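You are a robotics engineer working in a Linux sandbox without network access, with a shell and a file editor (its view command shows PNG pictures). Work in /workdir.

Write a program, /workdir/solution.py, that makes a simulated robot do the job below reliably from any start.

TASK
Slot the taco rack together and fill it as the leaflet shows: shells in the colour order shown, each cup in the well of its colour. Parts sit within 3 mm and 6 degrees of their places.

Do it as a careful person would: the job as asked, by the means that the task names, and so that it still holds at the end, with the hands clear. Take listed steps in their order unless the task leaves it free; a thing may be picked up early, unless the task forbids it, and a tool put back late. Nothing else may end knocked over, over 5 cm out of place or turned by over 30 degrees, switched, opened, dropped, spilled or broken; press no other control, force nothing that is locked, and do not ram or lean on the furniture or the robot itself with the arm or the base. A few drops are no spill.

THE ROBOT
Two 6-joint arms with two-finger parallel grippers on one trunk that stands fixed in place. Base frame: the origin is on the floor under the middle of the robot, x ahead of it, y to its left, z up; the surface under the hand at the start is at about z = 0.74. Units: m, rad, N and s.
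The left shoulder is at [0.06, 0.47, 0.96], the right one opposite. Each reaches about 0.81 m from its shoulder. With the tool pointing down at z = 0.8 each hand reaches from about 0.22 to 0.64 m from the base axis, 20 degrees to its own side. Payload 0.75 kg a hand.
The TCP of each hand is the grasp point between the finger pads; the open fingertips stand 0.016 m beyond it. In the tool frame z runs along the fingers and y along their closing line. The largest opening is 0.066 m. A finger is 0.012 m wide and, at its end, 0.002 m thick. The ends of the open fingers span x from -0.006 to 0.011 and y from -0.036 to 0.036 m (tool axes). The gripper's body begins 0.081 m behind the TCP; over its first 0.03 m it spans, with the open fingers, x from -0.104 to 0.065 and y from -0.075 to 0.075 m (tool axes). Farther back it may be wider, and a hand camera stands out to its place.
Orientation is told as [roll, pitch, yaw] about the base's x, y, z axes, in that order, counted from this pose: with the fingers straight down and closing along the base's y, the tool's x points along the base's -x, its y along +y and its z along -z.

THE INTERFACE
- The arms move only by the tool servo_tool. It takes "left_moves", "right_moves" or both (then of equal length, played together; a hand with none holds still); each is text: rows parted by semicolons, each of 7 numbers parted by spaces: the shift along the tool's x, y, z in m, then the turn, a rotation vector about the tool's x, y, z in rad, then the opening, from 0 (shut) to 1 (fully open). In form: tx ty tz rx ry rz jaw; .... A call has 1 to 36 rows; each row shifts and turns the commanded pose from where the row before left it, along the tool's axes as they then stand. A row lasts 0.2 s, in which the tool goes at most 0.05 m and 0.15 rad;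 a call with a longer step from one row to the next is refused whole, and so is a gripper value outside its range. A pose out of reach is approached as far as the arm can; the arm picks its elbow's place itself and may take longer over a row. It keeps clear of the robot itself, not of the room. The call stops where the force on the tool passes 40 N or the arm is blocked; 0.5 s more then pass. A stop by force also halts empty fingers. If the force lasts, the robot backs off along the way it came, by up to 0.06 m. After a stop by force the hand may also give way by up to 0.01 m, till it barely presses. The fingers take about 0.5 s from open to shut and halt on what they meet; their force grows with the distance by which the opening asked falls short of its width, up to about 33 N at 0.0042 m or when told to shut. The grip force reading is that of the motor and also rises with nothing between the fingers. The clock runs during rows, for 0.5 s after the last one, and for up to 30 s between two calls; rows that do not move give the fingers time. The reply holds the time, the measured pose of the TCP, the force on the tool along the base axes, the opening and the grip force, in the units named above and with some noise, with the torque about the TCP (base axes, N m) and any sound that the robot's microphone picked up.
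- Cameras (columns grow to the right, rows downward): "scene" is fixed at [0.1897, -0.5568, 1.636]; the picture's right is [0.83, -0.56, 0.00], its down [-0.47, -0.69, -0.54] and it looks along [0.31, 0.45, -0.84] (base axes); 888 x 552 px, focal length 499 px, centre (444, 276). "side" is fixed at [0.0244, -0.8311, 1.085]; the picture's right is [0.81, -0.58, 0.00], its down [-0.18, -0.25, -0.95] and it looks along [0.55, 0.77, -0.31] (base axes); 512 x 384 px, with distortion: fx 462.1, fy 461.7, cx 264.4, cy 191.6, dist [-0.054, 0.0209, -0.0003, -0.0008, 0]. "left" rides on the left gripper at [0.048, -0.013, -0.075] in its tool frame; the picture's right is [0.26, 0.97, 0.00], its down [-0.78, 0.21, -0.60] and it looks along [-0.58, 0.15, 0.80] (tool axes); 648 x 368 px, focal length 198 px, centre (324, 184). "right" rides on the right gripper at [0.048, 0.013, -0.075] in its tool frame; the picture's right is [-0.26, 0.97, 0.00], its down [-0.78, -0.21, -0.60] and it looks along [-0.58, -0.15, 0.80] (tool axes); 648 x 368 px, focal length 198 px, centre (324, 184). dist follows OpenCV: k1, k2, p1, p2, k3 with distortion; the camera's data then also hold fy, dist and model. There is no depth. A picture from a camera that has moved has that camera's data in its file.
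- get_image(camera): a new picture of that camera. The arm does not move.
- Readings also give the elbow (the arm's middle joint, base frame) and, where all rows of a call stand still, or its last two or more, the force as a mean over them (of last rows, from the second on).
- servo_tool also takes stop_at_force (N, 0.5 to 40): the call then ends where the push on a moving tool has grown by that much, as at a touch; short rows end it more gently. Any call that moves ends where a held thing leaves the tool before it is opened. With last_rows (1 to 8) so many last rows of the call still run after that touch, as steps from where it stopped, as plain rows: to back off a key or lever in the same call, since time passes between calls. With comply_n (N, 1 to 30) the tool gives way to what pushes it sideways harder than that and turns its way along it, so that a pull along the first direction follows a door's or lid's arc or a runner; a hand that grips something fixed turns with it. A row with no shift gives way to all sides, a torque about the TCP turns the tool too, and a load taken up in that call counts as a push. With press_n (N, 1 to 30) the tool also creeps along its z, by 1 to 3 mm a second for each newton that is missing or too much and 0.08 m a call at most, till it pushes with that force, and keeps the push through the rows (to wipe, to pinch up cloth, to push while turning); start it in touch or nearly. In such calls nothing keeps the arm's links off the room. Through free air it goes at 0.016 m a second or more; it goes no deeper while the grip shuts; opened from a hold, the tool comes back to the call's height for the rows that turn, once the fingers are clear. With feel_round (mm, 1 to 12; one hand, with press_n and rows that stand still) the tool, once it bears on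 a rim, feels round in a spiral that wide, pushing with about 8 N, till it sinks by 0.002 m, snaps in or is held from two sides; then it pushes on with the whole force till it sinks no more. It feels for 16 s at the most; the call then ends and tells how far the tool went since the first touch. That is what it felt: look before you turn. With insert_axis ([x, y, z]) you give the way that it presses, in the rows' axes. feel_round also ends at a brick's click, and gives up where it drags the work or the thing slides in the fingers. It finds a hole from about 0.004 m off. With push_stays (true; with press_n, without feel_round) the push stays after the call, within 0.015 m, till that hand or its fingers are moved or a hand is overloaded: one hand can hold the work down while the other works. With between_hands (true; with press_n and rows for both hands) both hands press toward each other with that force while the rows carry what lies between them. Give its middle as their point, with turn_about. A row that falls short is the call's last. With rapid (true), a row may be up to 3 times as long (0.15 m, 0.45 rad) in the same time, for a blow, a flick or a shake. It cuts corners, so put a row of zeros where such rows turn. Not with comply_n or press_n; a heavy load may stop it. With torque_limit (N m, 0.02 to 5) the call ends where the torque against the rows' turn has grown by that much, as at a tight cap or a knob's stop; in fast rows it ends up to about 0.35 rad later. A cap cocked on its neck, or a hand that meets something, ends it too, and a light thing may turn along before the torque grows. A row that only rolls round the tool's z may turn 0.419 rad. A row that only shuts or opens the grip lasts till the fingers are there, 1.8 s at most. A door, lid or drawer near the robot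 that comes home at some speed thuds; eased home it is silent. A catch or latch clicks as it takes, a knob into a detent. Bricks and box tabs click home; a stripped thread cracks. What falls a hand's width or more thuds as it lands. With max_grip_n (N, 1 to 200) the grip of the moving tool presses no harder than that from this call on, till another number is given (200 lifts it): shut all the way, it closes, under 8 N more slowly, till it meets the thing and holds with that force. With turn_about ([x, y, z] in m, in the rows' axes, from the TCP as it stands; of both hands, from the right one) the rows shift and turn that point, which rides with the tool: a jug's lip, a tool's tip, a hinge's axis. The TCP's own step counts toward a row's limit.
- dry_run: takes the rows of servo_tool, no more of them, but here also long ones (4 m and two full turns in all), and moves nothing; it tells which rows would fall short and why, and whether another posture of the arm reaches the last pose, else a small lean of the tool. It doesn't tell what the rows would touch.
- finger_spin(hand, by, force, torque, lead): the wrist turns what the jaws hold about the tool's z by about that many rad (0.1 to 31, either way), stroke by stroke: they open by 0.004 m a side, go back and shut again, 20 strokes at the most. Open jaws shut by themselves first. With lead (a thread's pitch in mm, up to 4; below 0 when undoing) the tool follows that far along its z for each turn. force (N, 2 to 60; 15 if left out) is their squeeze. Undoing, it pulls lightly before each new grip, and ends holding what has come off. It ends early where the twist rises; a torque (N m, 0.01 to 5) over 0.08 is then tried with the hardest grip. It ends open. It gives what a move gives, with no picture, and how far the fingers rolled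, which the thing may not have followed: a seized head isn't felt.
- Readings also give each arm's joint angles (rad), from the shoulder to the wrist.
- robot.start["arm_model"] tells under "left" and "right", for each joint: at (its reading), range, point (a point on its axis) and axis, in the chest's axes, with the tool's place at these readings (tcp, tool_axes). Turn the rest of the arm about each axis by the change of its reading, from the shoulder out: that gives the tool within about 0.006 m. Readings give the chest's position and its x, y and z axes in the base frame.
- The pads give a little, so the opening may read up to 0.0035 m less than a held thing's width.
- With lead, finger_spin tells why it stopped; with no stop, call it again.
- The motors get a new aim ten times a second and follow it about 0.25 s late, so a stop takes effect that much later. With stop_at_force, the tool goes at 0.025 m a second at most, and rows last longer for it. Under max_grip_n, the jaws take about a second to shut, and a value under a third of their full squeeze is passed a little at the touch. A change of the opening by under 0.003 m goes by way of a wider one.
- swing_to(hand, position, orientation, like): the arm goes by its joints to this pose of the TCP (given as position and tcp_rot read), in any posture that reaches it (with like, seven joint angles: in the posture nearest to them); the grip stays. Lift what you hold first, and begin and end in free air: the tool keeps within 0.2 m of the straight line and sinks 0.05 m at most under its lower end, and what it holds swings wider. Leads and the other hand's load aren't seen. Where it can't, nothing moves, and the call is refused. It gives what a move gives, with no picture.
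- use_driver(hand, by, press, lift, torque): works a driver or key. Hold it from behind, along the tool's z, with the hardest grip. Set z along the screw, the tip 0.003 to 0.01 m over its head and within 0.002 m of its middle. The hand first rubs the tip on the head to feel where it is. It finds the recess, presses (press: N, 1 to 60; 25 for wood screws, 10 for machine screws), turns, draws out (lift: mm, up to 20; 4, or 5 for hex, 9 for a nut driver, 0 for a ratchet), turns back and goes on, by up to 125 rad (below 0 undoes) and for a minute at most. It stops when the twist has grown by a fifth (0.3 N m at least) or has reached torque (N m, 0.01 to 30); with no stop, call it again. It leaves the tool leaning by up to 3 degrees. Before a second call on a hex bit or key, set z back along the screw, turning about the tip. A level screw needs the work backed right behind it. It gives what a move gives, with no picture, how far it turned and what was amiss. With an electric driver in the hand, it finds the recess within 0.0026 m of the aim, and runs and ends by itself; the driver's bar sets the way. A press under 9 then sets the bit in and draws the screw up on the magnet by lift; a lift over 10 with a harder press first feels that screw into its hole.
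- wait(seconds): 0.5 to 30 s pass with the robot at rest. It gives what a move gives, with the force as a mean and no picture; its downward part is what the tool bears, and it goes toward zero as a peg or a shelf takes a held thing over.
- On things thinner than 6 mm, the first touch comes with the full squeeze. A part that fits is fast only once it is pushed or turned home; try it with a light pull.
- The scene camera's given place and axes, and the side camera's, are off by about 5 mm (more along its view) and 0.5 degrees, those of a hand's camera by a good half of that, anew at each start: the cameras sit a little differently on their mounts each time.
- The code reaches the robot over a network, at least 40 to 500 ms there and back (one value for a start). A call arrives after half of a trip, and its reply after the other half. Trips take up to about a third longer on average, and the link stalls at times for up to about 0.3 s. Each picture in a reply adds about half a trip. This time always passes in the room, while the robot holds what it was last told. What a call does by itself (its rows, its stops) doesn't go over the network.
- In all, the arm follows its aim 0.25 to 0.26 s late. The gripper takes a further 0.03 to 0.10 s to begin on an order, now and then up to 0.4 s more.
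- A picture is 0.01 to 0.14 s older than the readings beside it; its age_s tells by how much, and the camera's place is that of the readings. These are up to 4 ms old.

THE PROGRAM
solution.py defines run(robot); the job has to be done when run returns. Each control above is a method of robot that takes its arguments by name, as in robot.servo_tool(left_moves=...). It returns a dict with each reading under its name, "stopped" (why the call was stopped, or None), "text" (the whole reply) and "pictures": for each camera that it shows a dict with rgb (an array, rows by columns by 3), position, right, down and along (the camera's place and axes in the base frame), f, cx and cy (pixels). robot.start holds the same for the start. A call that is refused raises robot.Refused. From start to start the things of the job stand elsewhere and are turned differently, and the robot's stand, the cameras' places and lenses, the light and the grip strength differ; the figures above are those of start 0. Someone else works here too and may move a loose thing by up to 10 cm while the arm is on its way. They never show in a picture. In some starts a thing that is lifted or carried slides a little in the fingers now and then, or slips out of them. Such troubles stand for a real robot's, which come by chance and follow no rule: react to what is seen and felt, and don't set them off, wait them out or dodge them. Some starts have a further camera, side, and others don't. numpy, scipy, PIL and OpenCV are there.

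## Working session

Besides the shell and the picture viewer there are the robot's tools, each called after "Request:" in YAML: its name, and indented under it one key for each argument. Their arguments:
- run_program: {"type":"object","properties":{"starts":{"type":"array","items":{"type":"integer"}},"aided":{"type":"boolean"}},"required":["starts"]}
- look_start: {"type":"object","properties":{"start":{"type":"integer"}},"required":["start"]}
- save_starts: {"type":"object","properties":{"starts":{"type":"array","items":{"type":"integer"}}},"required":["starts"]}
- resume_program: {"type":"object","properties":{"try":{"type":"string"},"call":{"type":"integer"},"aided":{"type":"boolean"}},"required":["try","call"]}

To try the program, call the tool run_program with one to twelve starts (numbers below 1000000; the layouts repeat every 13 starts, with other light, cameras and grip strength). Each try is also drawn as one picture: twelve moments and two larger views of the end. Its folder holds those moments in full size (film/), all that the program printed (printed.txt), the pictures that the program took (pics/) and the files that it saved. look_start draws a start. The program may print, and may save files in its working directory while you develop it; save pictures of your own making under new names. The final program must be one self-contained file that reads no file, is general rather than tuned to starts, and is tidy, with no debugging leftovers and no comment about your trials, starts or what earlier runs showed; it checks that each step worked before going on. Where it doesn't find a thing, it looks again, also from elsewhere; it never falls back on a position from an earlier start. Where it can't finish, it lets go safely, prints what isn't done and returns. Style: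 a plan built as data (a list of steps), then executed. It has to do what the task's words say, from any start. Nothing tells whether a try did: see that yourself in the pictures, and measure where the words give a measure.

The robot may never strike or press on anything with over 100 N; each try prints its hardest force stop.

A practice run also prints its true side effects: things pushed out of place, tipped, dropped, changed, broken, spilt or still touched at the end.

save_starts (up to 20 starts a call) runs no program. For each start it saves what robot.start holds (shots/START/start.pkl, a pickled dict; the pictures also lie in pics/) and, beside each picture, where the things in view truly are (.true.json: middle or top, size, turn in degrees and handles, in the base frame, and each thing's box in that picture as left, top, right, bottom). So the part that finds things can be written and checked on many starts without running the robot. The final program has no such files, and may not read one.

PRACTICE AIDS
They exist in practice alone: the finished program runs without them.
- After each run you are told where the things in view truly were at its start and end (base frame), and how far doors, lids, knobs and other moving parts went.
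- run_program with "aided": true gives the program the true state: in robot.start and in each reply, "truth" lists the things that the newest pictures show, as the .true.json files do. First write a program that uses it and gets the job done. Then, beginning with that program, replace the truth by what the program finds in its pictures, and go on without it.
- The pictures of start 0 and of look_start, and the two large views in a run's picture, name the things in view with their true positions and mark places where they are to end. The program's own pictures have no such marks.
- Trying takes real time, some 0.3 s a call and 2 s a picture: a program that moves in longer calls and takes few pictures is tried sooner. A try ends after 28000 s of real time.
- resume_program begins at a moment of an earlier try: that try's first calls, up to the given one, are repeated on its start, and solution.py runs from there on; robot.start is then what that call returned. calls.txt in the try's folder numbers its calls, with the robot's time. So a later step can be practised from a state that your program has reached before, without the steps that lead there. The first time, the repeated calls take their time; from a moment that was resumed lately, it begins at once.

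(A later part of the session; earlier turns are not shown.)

```bash
cd /workdir; cat dev/src/h_bench.py
```

```text
# ---------------------------------------------------------------- knowing the table and moving over it

REGION = grid((0.17, 0.86), (-0.66, 0.5), 6 * MM)
BACKDROP = grid((0.55, 0.95), (-0.35, 0.4), 6 * MM)
PARKS = [(0.22, 0.42, 1.0), (0.24, 0.17, 1.04)]
SURE, LIKELY = 0.55, 0.38
ROUGHLY = np.array([7 * MM, 7 * MM, 0, 0, 0, 3 * DEG])
NEARLY = np.array([2 * MM, 2 * MM, 0, 0, 0, 0.8 * DEG])
LOOSE = np.array([2 * MM, 1.5 * MM, 1.5 * MM, 2 * DEG, 1.5 * DEG, 1 * DEG])
RESTING = np.array([2 * MM, 0.7 * MM, 0.5 * MM, DEG, 0.3 * DEG, 0.3 * DEG])
SEATED = np.array([4 * MM, 2 * MM, 0, 2 * DEG, 0, 1.5 * DEG])


class Bench:
    """The arms and the things, with the means to look at them and to move among them."""

    def __init__(self, robot):
        self.robot = robot
        self.arms = {side: Arm(robot, side) for side in SHOULDERS}
        self.board, self.holder = Thing(BOARD_KIND), Thing(HOLDER_KIND)
        self.bystanders = [Thing(TURNTABLE_KIND), Thing(LEAFLET_KIND)]
        self.parts = [Thing(kind, frame((0, y, 6 * MM)), self.holder) for kind, y in HOLDER_STOCK]
        self.parts += [Thing(kind) for kind in LOOSE_STOCK]
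        self.things = [self.board, self.holder, *self.bystanders, *self.parts]
        self.scene_pose = camera_pose(robot.start['pictures']['scene'])
        self.scene, self.decoys, self.filled, self.reviewed = None, [], {}, set()

    def other(self, arm):
        return next(other for other in self.arms.values() if other is not arm)

    def load(self, arm):
        return next((thing for thing in self.parts if thing.bearer is arm), None)

    def bodies(self, *without):
        return [thing.body for thing in self.things if thing not in without]

    def group(self, root):
        """The things that rest on a thing, with itself."""
        return [thing for thing in self.things if thing.root is root]

    def outline(self, root):
        return [(thing.kind.shape, inverse(root.pose) @ thing.pose) for thing in self.group(root)]

    # ------------------------------------------------------------ moving

    def missing(self):
        return [thing for thing in self.things if thing.lost and thing not in self.bystanders]

    def way_to(self, arm, goal, bodies=()):
        """A clear way for a hand, or None; and points on the hand and on its load."""
        load, points = self.load(arm), hand_points(max(arm.width, arm.jaw * OPEN))
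        if load:
            points = np.vstack([points, carry(load.place, load.kind.points)])
        floor = [(PALM_FLOOR[0], raised(SAME, 0.06))] if self.missing() else []
        routes = [route] if load and load.kind.stands else [route, joint_route]
        return clear_way(arm.side, arm.goal, goal, points, [*FURNITURE, *floor, *self.bodies(load), *bodies], routes), points

    def in_the_way(self, other, poses, points):
        """Whether an arm comes near the points on their way through the poses, and nearer than it is at first."""
        rooms = clearance(carry(np.array(poses), points), other.bodies)
        return rooms.min() < min(0.025, rooms[0] - 2 * MM)

    def travel(self, arm, goal, then=()):
        """Take a hand to a pose through free air; the other arm makes room for that, and for the poses after it."""
        way, points = self.way_to(arm, goal)
        if way is None and not self.load(arm):
            self.park(arm)
            way, points = self.way_to(arm, goal)
        if way is None:
            raise Trouble(f'the {arm.side} arm has no clear way')
        other = self.other(arm)
        if self.in_the_way(other, [*way, *then], points) and not self.load(other):
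            self.park(other)
        arm.follow(way)

    def park(self, arm, spot=PARKS[0]):
        goal = pointing(np.multiply(spot, (1, arm.sign, 1)), 0)
        if arm.on_track and norm(gap(arm.goal, goal)) < 0.01:
            return
        way = arm.on_track and (self.way_to(arm, goal, self.other(arm).bodies)[0] or self.way_to(arm, goal)[0])
        if way:
            arm.follow(way)
        else:
            self.lift_clear(arm)
            arm.swing(goal)

    def lift_clear(self, arm, height=0.15):
        rise = TABLE + height - carry(arm.goal, TIP)[2]
        if rise > 0:
            arm.shift(within_reach(arm.side, raised(arm.goal, rise)), 0.015)

    def clear_viewpoints(self, arm, tools, bodies=()):
        """(cost, tool) of those viewpoints that the arm can take with room to spare, the easiest first."""
        bodies = [*FURNITURE, *self.bodies(), *bodies]
        costs = strain(arm.side, tools) + 4 * np.linalg.norm(tools[:, :3, 3] - arm.goal[:3, 3], axis=1)
        able = np.isfinite(costs)
        costs[able] += crowding(clearance(carry(tools[able], hand_points(OPEN)), bodies), 0.025, 0.045)
        return [(costs[index], tools[index]) for index in np.argsort(costs) if np.isfinite(costs[index])]

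    def doubt(self, arm, tool, thing, pose):
        """How far (in mm, squared) the ends of a thing at a pose might be off on the board, once seen from a tool pose."""
        view, shape, others = arm.view_from(tool), thing.kind.shape, self.bodies(thing, self.board) + self.other(arm).bodies
        anchor = foresee(view, BOARD, self.board.pose, self.board_slack(arm), [*others, (shape, pose)])
        view.tie_to(self.board.pose, anchor.slack)
        slack = freedom(pose, pose, LOOSE)
        fit = weighed(view, pose, slack, foresee(view, shape, pose, np.c_[slack, view.slack_at(pose)], others))
        lengthwise = 3 * np.sum((pose[:3, 0] @ fit.slack[:3] / MM) ** 2) if thing.kind.cradle else 0
        return np.sum((fit.slack.T * np.repeat([1, shape.radius / 2], 3) / MM) ** 2) + lengthwise

    def watch(self, arm, thing, pose, bodies=()):
        """Put a hand where its camera best sees a thing at a pose, and the board; tells whether there is such a place."""
        tools = viewpoints(arm, carry(pose, thing.kind.middle), (0.2, 0.24, 0.29), range(-60, 61, 30),
                           (22, 32, 45, 60, 72), (12, 24))
        clear = self.clear_viewpoints(arm, np.array([*tools, arm.goal]), [*bodies, *self.other(arm).bodies])
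        options = [(cost + 10 * self.doubt(arm, tool, thing, pose), tool) for cost, tool in clear[:300]]
        tried = []
        for _, tool in sorted(options, key=lambda option: option[0])[:16]:
            if len(tried) < 2 and all(norm(gap(tool, other)[:3]) > 0.06 for other in tried):
                arm.set_jaws(OPEN, wait=False)
                way, points = self.way_to(arm, tool)
                if way and not self.in_the_way(self.other(arm), way, points):
                    arm.follow(way)
                    tried.append(tool)
                    if self.anchor(arm, arm.look()):
                        break
        return bool(tried)

    # ------------------------------------------------------------ finding things

    def overview(self, data=None):
        data = data or self.robot.get_image(camera='scene')['pictures']['scene']
        arms = [body for arm in self.arms.values() for body in arm.bodies]
        self.scene = Picture(data, self.scene_pose, Picture(data, self.scene_pose, blockers=arms).table_gain(), arms)
        return self.scene

    def candidates(self, picture, thing, region=REGION):
        """(merit, pose) of the places where a picture may show a thing that stands on the table."""
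        kind = thing.kind
        others = [other.body for other in self.things if not other.root.lost and other.root is not thing]
        whole_turn = (0, 2 * np.pi / len(kind.twins))
        special = {LEAFLET_KIND: ((-0.3, 0.3), BACKDROP), TURNTABLE_KIND: ((0, 0.01), region)}
        yaws, region = special.get(kind, (whole_turn, region))
        found = spot(picture, self.outline(thing), [(STANDING, yaws)], kind.key, region, others, 5 if kind.stands else 3)
        if len(kind.twins) > 2:
            ring = at_height(circle(0.040), 0.03)
            woods = [lookup(picture.tone('wood'), picture.project(carry(pose, ring))).mean() for _, pose in found]
            found = [(merit * (1 - excess(wood, 0.4, 0.6)), pose) for (merit, pose), wood in zip(found, woods)]
        return [(merit, level(pose)) for merit, pose in found]

    def vacant(self, thing, pose):
        """Whether a thing could stand at a pose: no other is known there, and it was not looked for there in vain."""
        core = carry(pose, at_height((np.vstack([thing.kind.sole, thing.kind.middle]) + thing.kind.middle)[:, :2] / 2, 0.01))
        known = [other.body for other in self.things if not other.root.lost and other.root is not thing]
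        in_vain = sum(kind is thing.kind and norm(gap(place, pose)[:2]) < 0.03 for kind, place in self.decoys)
        return clearance(core, known) > 0 and in_vain < 2

    def outlooks(self):
        """Pictures of the table, from ever more places."""
        for park in PARKS:
            for arm in self.arms.values():
                self.park(arm, park)
            yield self.overview()
        for arm in self.arms.values():
            self.park(arm)
        for arm, (x, y, heading) in itertools.product(self.arms.values(), ((0.42, 0.36, 0), (0.33, 0.14, -0.6))):
            if not self.load(arm):
                arm.set_jaws(OPEN, wait=False)
                self.travel(arm, pointing((x, y * arm.sign, 0.98), heading * arm.sign, 40 * DEG))
                yield arm.look()

    def survey(self, needed=None):
        """Look for the things whose places are not known, until those that are needed are found."""
        needed, seen = needed or self.missing(), {thing.kind: [] for thing in self.things if thing.lost}
        if not any(thing.lost for thing in needed):
            return
        for count, picture in enumerate(self.outlooks()):
            for kind, found in seen.items():
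                missing = [thing for thing in self.things if thing.lost and thing.kind is kind]
                if missing:
                    found += self.candidates(picture, missing[0])
                for thing in missing:
                    merit, pose = max((place for place in found if self.vacant(thing, place[1])),
                                      key=lambda place: place[0], default=(0, None))
                    if merit > (SURE if count < 2 and thing in self.parts else LIKELY):
                        thing.place, thing.lost = pose, False
            if not any(thing.lost for thing in needed):
                return
        self.decoys.clear()
        raise Trouble('not found: ' + ', '.join(thing.kind.name for thing in needed if thing.lost))

    def fit_near(self, arm, picture, thing, guess, sizes, wobble=1.0):
        """(merit, fit) of a standing thing, with all that rests on it, near a guess in a hand's picture."""
        parts, others = self.outline(thing), self.bodies(*self.group(thing)) + self.other(arm).bodies
        slack = np.c_[freedom(guess, guess, sizes), arm.wobble(guess, wobble)]
        fit = locate(picture, parts, guess, slack, others)
        return np.sqrt(fit.support * likeness(picture, parts, fit.pose, others)), fit

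    def sight(self, arm, picture, thing, sizes, wobble=1.0):
        """Place a standing thing by a hand's picture, which is searched if the thing isn't where it was."""
        last = level(thing.pose)
        merit, fit = self.fit_near(arm, picture, thing, last, sizes, wobble)
        if merit < SURE:
            nearby = REGION[np.linalg.norm(REGION - carry(last, thing.kind.key[1])[:2], axis=1) < 0.15]
            guesses = [pose for _, pose in self.candidates(picture, thing, nearby) if self.vacant(thing, pose)]
            fits = [self.fit_near(arm, picture, thing, guess, ROUGHLY, wobble) for guess in guesses]
            merit, fit = max([(merit, fit), *fits], key=lambda option: option[0])
        if merit < LIKELY:
            thing.lost = True
            self.decoys.append((thing.kind, last))
            raise Trouble(f'the {thing.kind.name} is not where it was')
        thing.place = fit.pose
        return gap(last, fit.pose)

    # ------------------------------------------------------------ measuring

    def board_slack(self, arm):
        return np.c_[freedom(self.board.pose, self.board.pose, NEARLY), arm.wobble(self.board.pose, 1.5)]

    def anchor(self, arm, picture):
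        """The fit of the board to a hand's picture, found with the rack once that stands; None where too little shows."""
        rack = RACK_SEATS if all(seat.name in self.filled for seat in RACK_SEATS) else []
        parts = [(BOARD, SAME), *((seat.kind.shape, seat.place) for seat in rack)]
        board, slack, arm_bodies = level(self.board.pose), self.board_slack(arm), self.other(arm).bodies
        others = self.bodies(self.board, *(self.filled[seat.name] for seat in rack))
        fit = locate(picture, parts, board, slack, others + arm_bodies)
        alone = refine(picture, parts[:1], board, slack, fit.pose, self.bodies(self.board) + arm_bodies, (2, 2, 1.5, 1.5))
        return next((fit for fit in (alone, fit) if fit.support > 0.55 and fit.count > 25), None)

    def pictures_of_rack(self, arms):
        """A picture from each hand, placed so that all agree on the board as the last one sees it."""
        pictures = [arm.look() for arm in arms]
        fits = [self.anchor(arm, picture) for arm, picture in zip(arms, pictures)]
        if fits[-1]:
            self.board.place = fits[-1].pose
        elif len(arms) > 1 and not any(fits) and norm(self.sight(arms[0], pictures[0], self.board, ROUGHLY)[:2]) > 0.01:
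            raise Trouble('the board has been moved')
        for arm, picture, fit in zip(arms, pictures, fits):
            picture.blockers += self.other(arm).bodies
            picture.pose = self.board.pose @ inverse(fit.pose) @ picture.pose if fit else picture.pose
            picture.tie_to(self.board.pose, fit.slack if fit else self.board_slack(arm))
        return pictures

    def measure(self, thing, pictures, slack):
        """Place a part by pictures; returns the fit, with its support in the first, which is to be the most telling."""
        def fit_to(picture, pose, slack):
            fit = locate(picture, [(thing.kind.shape, SAME)], pose, np.c_[slack, picture.slack_at(pose)],
                         self.bodies(thing), thing.kind.reach)
            return weighed(picture, pose, slack, fit._replace(support=fit.support * (fit.count > 15)))

        best = fit_to(pictures[0], thing.pose, slack)
        if best.support < 0.65:
            best = max(best, fit_to(pictures[0], thing.pose, 3 * slack), key=lambda fit: fit.support)
        if best.support > LIKELY:
            for picture in pictures[1:]:
                fit = fit_to(picture, best.pose, best.slack)
                best = fit._replace(support=best.support) if fit.support > LIKELY else best
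            thing.put(best.pose, thing.bearer)
        return best

    def gauge(self, thing, pictures):
        """Place a part that is down in its seat, by each picture on its own and by what was measured of it before.

        Returns how far off that may be.
        """
        board, estimates = self.board.pose, []
        for picture in pictures:
            pose = thing.pose
            for _ in range(2):
                slack = freedom(pose, pose, SEATED)
                fit = refine(picture, [(thing.kind.shape, SAME)], pose, np.c_[slack, picture.slack_at(pose)], None,
                             self.bodies(thing), narrowing(thing.kind.reach))
                pose, _, _, slack = weighed(picture, pose, slack, fit)
            if fit.support > LIKELY and fit.count > 15:
                estimates.append((inverse(board) @ pose, turned(slack, inverse(board))))
        if thing.gauged:
            place, slack = thing.gauged
            estimates.append((place, np.c_[slack, freedom(place, place, SEATED / 4)]))
        if not estimates:
            return np.inf
        thing.gauged = place, slack = fused(estimates)
        thing.put(board @ place, thing.bearer)
        return norm(slack[:2])

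    # ------------------------------------------------------------ calibration

    def calibration_views(self, arm):
        """Five poses that show the board, as unlike in their joint angles as can be had with ease."""
        tools = np.vstack([viewpoints(arm, carry(self.board.pose, (x, 0, BOARD_TOP)), (0.22, 0.28), (-30, 0, 30))
                           for x in (-0.08, 0.08)])
        tools = tools[carry(tools, hand_points(OPEN))[..., 2].min(1) > TABLE + 0.085]
        costs, tools = map(np.array, zip(*self.clear_viewpoints(arm, tools)))
        joints, chosen = joints_for(arm.side, tools) * (3, 2, 2, 1, 1.5, 0.7), [costs.argmin()]
        while len(chosen) < 5:
            chosen.append((np.linalg.norm(joints[:, None] - joints[chosen], axis=2).min(1) - 0.15 * costs).argmax())
        return tools[chosen[:1] + sorted(chosen[1:], key=lambda index: joints[index, 5])]

    def calibrate_camera(self, arm):
        for spot in ((0.29, 0.22), (0.32, 0.38), (0.30, 0.06)):
            self.travel(arm, pointing((spot[0], spot[1] * arm.sign, 0.885), 0, -22 * DEG))
            pictures, widths = [], []
            for width in (OPEN / 2, OPEN):
                arm.set_jaws(width)
                pictures.append(arm.look())
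                widths.append(arm.width)
            mount, support = find_mount(arm.side, pictures, widths)
            if support > 0.75:
                arm.mount = mount
                return
        raise Trouble(f'the {arm.side} camera does not show its fingers well')

    def calibrate(self):
        """Find how the cameras sit and how far the joints' readings are off, from pictures of the board."""
        self.survey([self.board])
        seen_from_afar, sightings = self.board.pose, []
        for arm in self.arms.values():
            self.calibrate_camera(arm)
            for count, tool in enumerate(self.calibration_views(arm)):
                self.travel(arm, tool)
                board = self.board.pose
                self.sight(arm, arm.look(), self.board, ROUGHLY, wobble=(10, 6, 4, 3, 3)[count])
                sightings.append((arm.side, arm.joints, inverse(arm.pose) @ self.board.pose))
                offsets, self.board.place, misfits = find_offsets(sightings, level(board))
                for each in self.arms.values():
                    each.offsets, each.goal = offsets[each.side], tool_at(each.side, joints_for(each.side, each.goal)
                                                                          + offsets[each.side] - each.offsets)
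            self.park(arm)
        if np.median(misfits.reshape(2, -1), axis=1).max() > 3:
            raise Trouble('the views of the board disagree')
        board, picture = self.board.pose, self.overview()
        slack = freedom(board, self.scene_pose, [8 * MM, 8 * MM, 15 * MM] + [0.7 * DEG] * 3)
        fits = [refine(picture, [(BOARD, SAME)], board, slack, start) for start in
                (seen_from_afar, search(picture, [(BOARD, SAME)], board, slack))]
        self.scene_pose = board @ inverse(max(fits, key=lambda fit: fit.count).pose) @ self.scene_pose
        for thing in self.things:
            thing.lost = thing.bearer is None and thing is not self.board
```

```bash
cd /workdir; cat dev/src/f_things.py; ls runs/040_start238/pics | head -60; head -30 runs/040_start238/calls.txt | cut -c1-200
```

```text
# ---------------------------------------------------------------- the things, and how each is held and set in

TIP = np.array([3, 0, 14.5]) * MM
STANDING = frame(Z * TABLE)
SHELL_JAWS, RACKED_JAWS, CRADLE = 0.045, 0.041, 0.0322
ROCKER = 0.037  # how far over its sole lies the point that a hanging shell levels itself about
HALF_TURNS = flat(0, 0, 0, np.array([0, np.pi]))

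# tool: where the hand goes to take the thing; held: where it is once the thing has settled between the pads
Grips = namedtuple('Grips', 'tool held cost')
# way: poses of a part in its seat's frame; gate: the height that it must have sunk below at their end
Stage = namedtuple('Stage', 'way gate')
# way: poses of the tool in a shell's frame; jaws, closed: the opening before and on the way; after: where the shell ends
Tug = namedtuple('Tug', 'way jaws closed after cost')


@dataclass(eq=False)
class Kind:
    name: str
    shape: Shape
    key: tuple  # a colour, and a point that shows it
    twins: np.ndarray  # the turns that leave it looking the same
    grips: Grips = None
    jaws: float = OPEN  # the opening to take it with
    release: float = OPEN  # the opening to let it go with
    widths: tuple = (0, 0)  # between which the opening reads while it is held
    hover: np.ndarray = None  # where it is lined up, in its seat's frame
    stages: tuple = ()
    stands: bool = False  # whether it may be put down on the table
    cradle: float = 0.0  # the opening at which it hangs between the fingers, if it must not be squeezed
    play: tuple = (2, 0.6, 2, 1.2, 3, 0.8)  # how far it may be off in the fingers, in mm and degrees on its own axes
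    leeway: float = 5 * MM  # how far off it may seem once it has sunk into a seat, most of which leave it no play
    reach: int = 3  # within how many pixels of where they should be its edges are first sought

    def __post_init__(self):
        self.points = spread_over(self.shape, max(0.015, self.shape.radius / 8))
        self.sole = self.shape.corners[self.shape.corners[:, 2] < 0.1 * MM]
        self.middle = (self.shape.corners.min(0) + self.shape.corners.max(0)) / 2

    def height(self, pose):
        """How high its sole is at a pose: at the highest, or in the middle if it hangs free to level itself."""
        return pose[2, 3] if self.cradle else carry(pose, self.sole)[:, 2].max()

    def landing(self, pose):
        """The pose that counts for setting it down: what hangs can't be levelled by the hand, but levels itself."""
        return flat(*pose[:3, 3], yaw_of(pose)) @ frame(-X * ROCKER * pose[2, 0]) if self.cradle else pose


@dataclass(eq=False)
class Seat:
    name: str
    kind: Kind
    place: np.ndarray  # in the board's frame


class Thing:
    """A thing whose place is told in the frame of its bearer: another thing, an arm, or (None) the room."""

    def __init__(self, kind, place=frame((9, 0, TABLE)), bearer=None):
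        self.kind, self.place, self.bearer, self.lost = kind, place, bearer, bearer is None
        self.gauged = None  # while it is down in a seat: its place on the board and the slack in that, as measured so far

    @property
    def pose(self):
        return self.place if self.bearer is None else self.bearer.pose @ self.place

    @property
    def body(self):
        return self.kind.shape, self.pose

    @property
    def root(self):
        return self.bearer.root if isinstance(self.bearer, Thing) else self

    def put(self, pose, bearer):
        self.place, self.bearer = pose if bearer is None else inverse(bearer.pose) @ pose, bearer


def level(pose):
    return flat(*pose[:2, 3], TABLE, yaw_of(pose))


def pinch(point, tilt, heading=0.0):
    """The tool's pose with its fingertips at a point, closing across the heading."""
    return pointing(point, heading, tilt) @ frame(-TIP)


def squared(place):
    """A held thing's place in the tool frame, put midway between the pads and parallel to them."""
    across = place[:3, 1]
    return frame(place[:3, 3] * (1, 0, 1), turn(np.cross(across, Y * np.sign(across[1]))) @ place[:3, :3])


def collect(choices):
    return Grips(*map(np.array, zip(*choices)))


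def plate_grips():
    return collect((pinch((0, 0, 0.026), tilt * DEG),) * 2 + (((tilt - 10) / 30) ** 2,) for tilt in range(-20, 41, 10))


def cup_grips():
    return collect((pointing((0, 0, 0.033), 0, tilt * DEG),) * 2 + (((tilt - 10) / 25) ** 2,) for tilt in range(0, 41, 10))


def cradling(tilt, along=0.0):
    """A shell is brittle. The fingers close loosely round it, and as they rise its flared rims lodge between them."""
    rims = np.array([-6.8 if tilt else 2.5, 0, -2]) * MM
    held = pointing((along, 0, 0.061 - 7 * along ** 2), 0, tilt * DEG) @ frame(-rims)
    return raised(held, -15 * MM), held


def shell_grips():
    return collect((*cradling(tilt), (tilt / 18) ** 2) for tilt in (0, 12, 24, 35, 42, 48))


def shell_tugs():
    """Ways to bring a far shell nearer: one open finger swings it round by its end, or it is drawn along the table."""
    bites = {0: 0.012, 20: 0.012, 40: 0.012, 55: 0.008}  # for each skew, how far the finger goes past the shell's end
    for end, wall, skew, tilt in itertools.product(HALF_TURNS, (1, -1), bites, (20, 33, 40, 46)):
        heading = wall * skew * DEG
        tool = flat(-0.068, wall * 0.010, 0.008, heading) @ pinch((bites[skew], wall * (0.009 - OPEN / 2), 0), tilt * DEG)
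        entry, stroke = about(Z, heading) @ X * -0.016, about(Z, 0.4 * heading) @ Y * -wall * 0.055
        swung = flat(0.05, 0, 0, wall * (22 - skew / 8) * DEG) @ frame(X * (skew / 4000 - 0.05))
        way = frame([entry, *np.outer((0, 0.5, 1, 0.85), stroke)]) @ tool
        yield Tug(end @ way, OPEN, OPEN, end @ swung @ end, cost=(skew / 35) ** 2)
    for end, tilt in itertools.product(HALF_TURNS, (35, 42, 48)):
        way = frame([(0, 0, 0), (0, 0, 0.02), (-0.06, 0, 0.02), (-0.06, 0, 0.003)]) @ cradling(tilt, -0.02)[0]
        yield Tug(end @ way, SHELL_JAWS, CRADLE, end @ frame(X * -0.06) @ end, cost=0)


def board_pinches():
    """(tool, opening, cost) of the pinches on the web between the wells and on the walls round them."""
    walls = [(0.1285, 0, 0, 0.050, 0.5)]
    for side in (1, -1):
        walls += [(0.1613, 0.035 * side, np.pi / 2, 0.040, 1), (0.1285, 0.066 * side, 0, 0.038, 1)]
    tilts = np.array([-15, 0, 15, 30, 40]) * DEG
    for (x, y, heading, jaws, cost), flip, tilt in itertools.product(walls, (0, np.pi), tilts):
        point = carry(flat(x, y, 10 * MM + 5 * MM * abs(np.sin(tilt)), heading + flip), X * 3 * MM * np.tan(tilt))
        yield pinch(point, tilt, heading=heading + flip), jaws, cost + (tilt / 0.5) ** 2


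def over(height, across=0.0, lean=0.0):
    """A pose near a seat, in mm and degrees."""
    return frame((0, across * MM, height * MM), about(X, -lean * DEG))


def shell_kind(tone):
    return Kind(f'{tone} shell', make_shell(tone), (tone, (0, 0, 0.03)), HALF_TURNS, shell_grips(), SHELL_JAWS, 0.038,
                (CRADLE - 1.5 * MM, CRADLE + 1.5 * MM), over(38), (Stage([over(9)], 0.016), Stage([over(-4)], 0.004)),
                stands=True, cradle=CRADLE, play=(3, 0.8, 4, 2, 4, 1.5), leeway=2.9 * MM, reach=7)


def cup_kind(tone, glaze):
    return Kind(f'{tone} cup', make_cup(glaze), (tone, (0, 0, 0.035)), flat(0, 0, 0, np.arange(24) * 15 * DEG), cup_grips(),
                OPEN, 0.0615, (0.044, 0.060), over(14), (Stage([over(-5)], 0.004),), stands=True)


BOARD_KIND = Kind('board', BOARD, ('red', (*WELLS['red'], 0.015)), SAME[None])
HOLDER_KIND = Kind('holder', HOLDER, ('orange', (0, -0.0175, 0.04)), SAME[None])
LEAFLET_KIND = Kind('leaflet', LEAFLET, ('paper', (0.066, 0, 0.13)), SAME[None])
TURNTABLE_KIND = Kind('turntable', TURNTABLE, ('wood', (0, 0.088, 0.014)), SAME[None])
# A foot comes down leaning, with one edge in its slot, and is pushed to the slot's far side before it is set upright.
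FOOT_KIND = Kind('cross foot', FOOT, ('orange', (0, 0, 0.02)), HALF_TURNS, plate_grips(), 0.022, 0.018, (0.002, 0.008),
                 over(14, -1.8, 4), (Stage([over(4, -1.8, 4), over(3, 3.2, 4), over(0, 1.5), over(-5)], 0.0038),))
RAIL_KIND = Kind('notched rail', RAIL, ('teal', (0, 0, 0.01)), HALF_TURNS, plate_grips(), 0.022, 0.018, (0.002, 0.008),
                 over(42), (Stage([over(23)], 0.030), Stage([over(5)], 0.011), Stage([over(-4)], 0.004)))
YELLOW_SHELL, PURPLE_SHELL = shell_kind('yellow'), shell_kind('purple')
RED_CUP, GREEN_CUP = cup_kind('red', 'salsa'), cup_kind('green', 'green')
BOARD_PINCHES = list(board_pinches())
SHELL_TUGS = list(shell_tugs())

HOLDER_STOCK = [(FOOT_KIND, -0.0525), (FOOT_KIND, -0.0175), (RAIL_KIND, 0.0175), (RAIL_KIND, 0.0525)]
LOOSE_STOCK = [YELLOW_SHELL, YELLOW_SHELL, PURPLE_SHELL, PURPLE_SHELL, RED_CUP, GREEN_CUP]

# The leaflet's steps, as places in the board's frame. Bays count from the end without wells.
SEATS = [
    Seat('the outer cross foot', FOOT_KIND, flat(SLOTS[0], 0, 0.011, np.pi / 2)),
    Seat('the inner cross foot', FOOT_KIND, flat(SLOTS[1], 0, 0.011, np.pi / 2)),
    Seat('the first rail', RAIL_KIND, flat(-0.036, -0.0304, 0.018, 0)),
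    Seat('the second rail', RAIL_KIND, flat(-0.036, 0.0304, 0.018, 0)),
    Seat('a yellow shell in bay 1', YELLOW_SHELL, flat(-0.111, 0, 0.032, np.pi / 2)),
    Seat('a yellow shell in bay 3', YELLOW_SHELL, flat(-0.011, 0, 0.032, np.pi / 2)),
    Seat('a purple shell in bay 2', PURPLE_SHELL, flat(-0.061, 0, 0.032, np.pi / 2)),
    Seat('a purple shell in bay 4', PURPLE_SHELL, flat(0.039, 0, 0.032, np.pi / 2)),
    Seat('the red cup', RED_CUP, flat(*WELLS['red'], 0.011, 0)),
    Seat('the green cup', GREEN_CUP, flat(*WELLS['green'], 0.011, 0)),
]
RACK_SEATS, FILLING_SEATS = SEATS[:4], SEATS[4:]


def seat_for(thing):
    return next(seat for seat in SEATS if seat.kind is thing.kind)


def misplacement(kind, place, seat_place):
    """How far a part's middle is from its seat's, and by what angle it is turned from it."""
    off = inverse(seat_place) @ place
    angle = lean_of(off) if len(kind.twins) > 2 else min(norm(turn_of((off @ twin)[:3, :3])) for twin in kind.twins)
    return norm(carry(off, kind.middle) - kind.middle), angle
000_left.json
000_left.png
000_right.json
000_right.png
000_scene.json
000_scene.png
000_side.json
000_side.png
003_scene.json
003_scene.png
007_scene.json
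007_scene.png
013_left.json
013_left.png
016_left.json
016_left.png
019_right.json
019_right.png
022_right.json
022_right.png
026_scene.json
026_scene.png
030_scene.json
030_scene.png
036_left.json
036_left.png
038_left.json
038_left.png
041_right.json
041_right.png
044_right.json
044_right.png
048_scene.json
048_scene.png
052_scene.json
052_scene.png
057_left.json
057_left.png
059_left.json
059_left.png
062_right.json
062_right.png
064_right.json
064_right.png
068_scene.json
068_scene.png
071_scene.json
071_scene.png
076_left.json
076_left.png
078_left.json
078_left.png
080_right.json
080_right.png
083_right.json
083_right.png
086_scene.json
086_scene.png
089_scene.json
089_scene.png
1 2.2 s swing_to
2 4.1 s swing_to
3 4.2 s get_image
4 29.1 s servo_tool
5 32.7 s servo_tool
6 32.9 s get_image
7 51.6 s servo_tool
8 55.2 s servo_tool
9 58.5 s servo_tool
10 58.6 s get_image
11 63.8 s servo_tool
12 63.9 s get_image
13 69.5 s servo_tool
14 69.7 s get_image
15 74.6 s servo_tool
16 74.8 s get_image
17 80.4 s servo_tool
18 84.7 s servo_tool
19 84.8 s get_image
20 91.0 s servo_tool
21 94.7 s servo_tool
22 94.8 s get_image
23 101.3 s servo_tool
24 104.9 s servo_tool
25 108.2 s servo_tool
26 108.3 s get_image
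27 113.8 s servo_tool
28 114.0 s get_image
29 119.8 s servo_tool
30 119.9 s get_image
```

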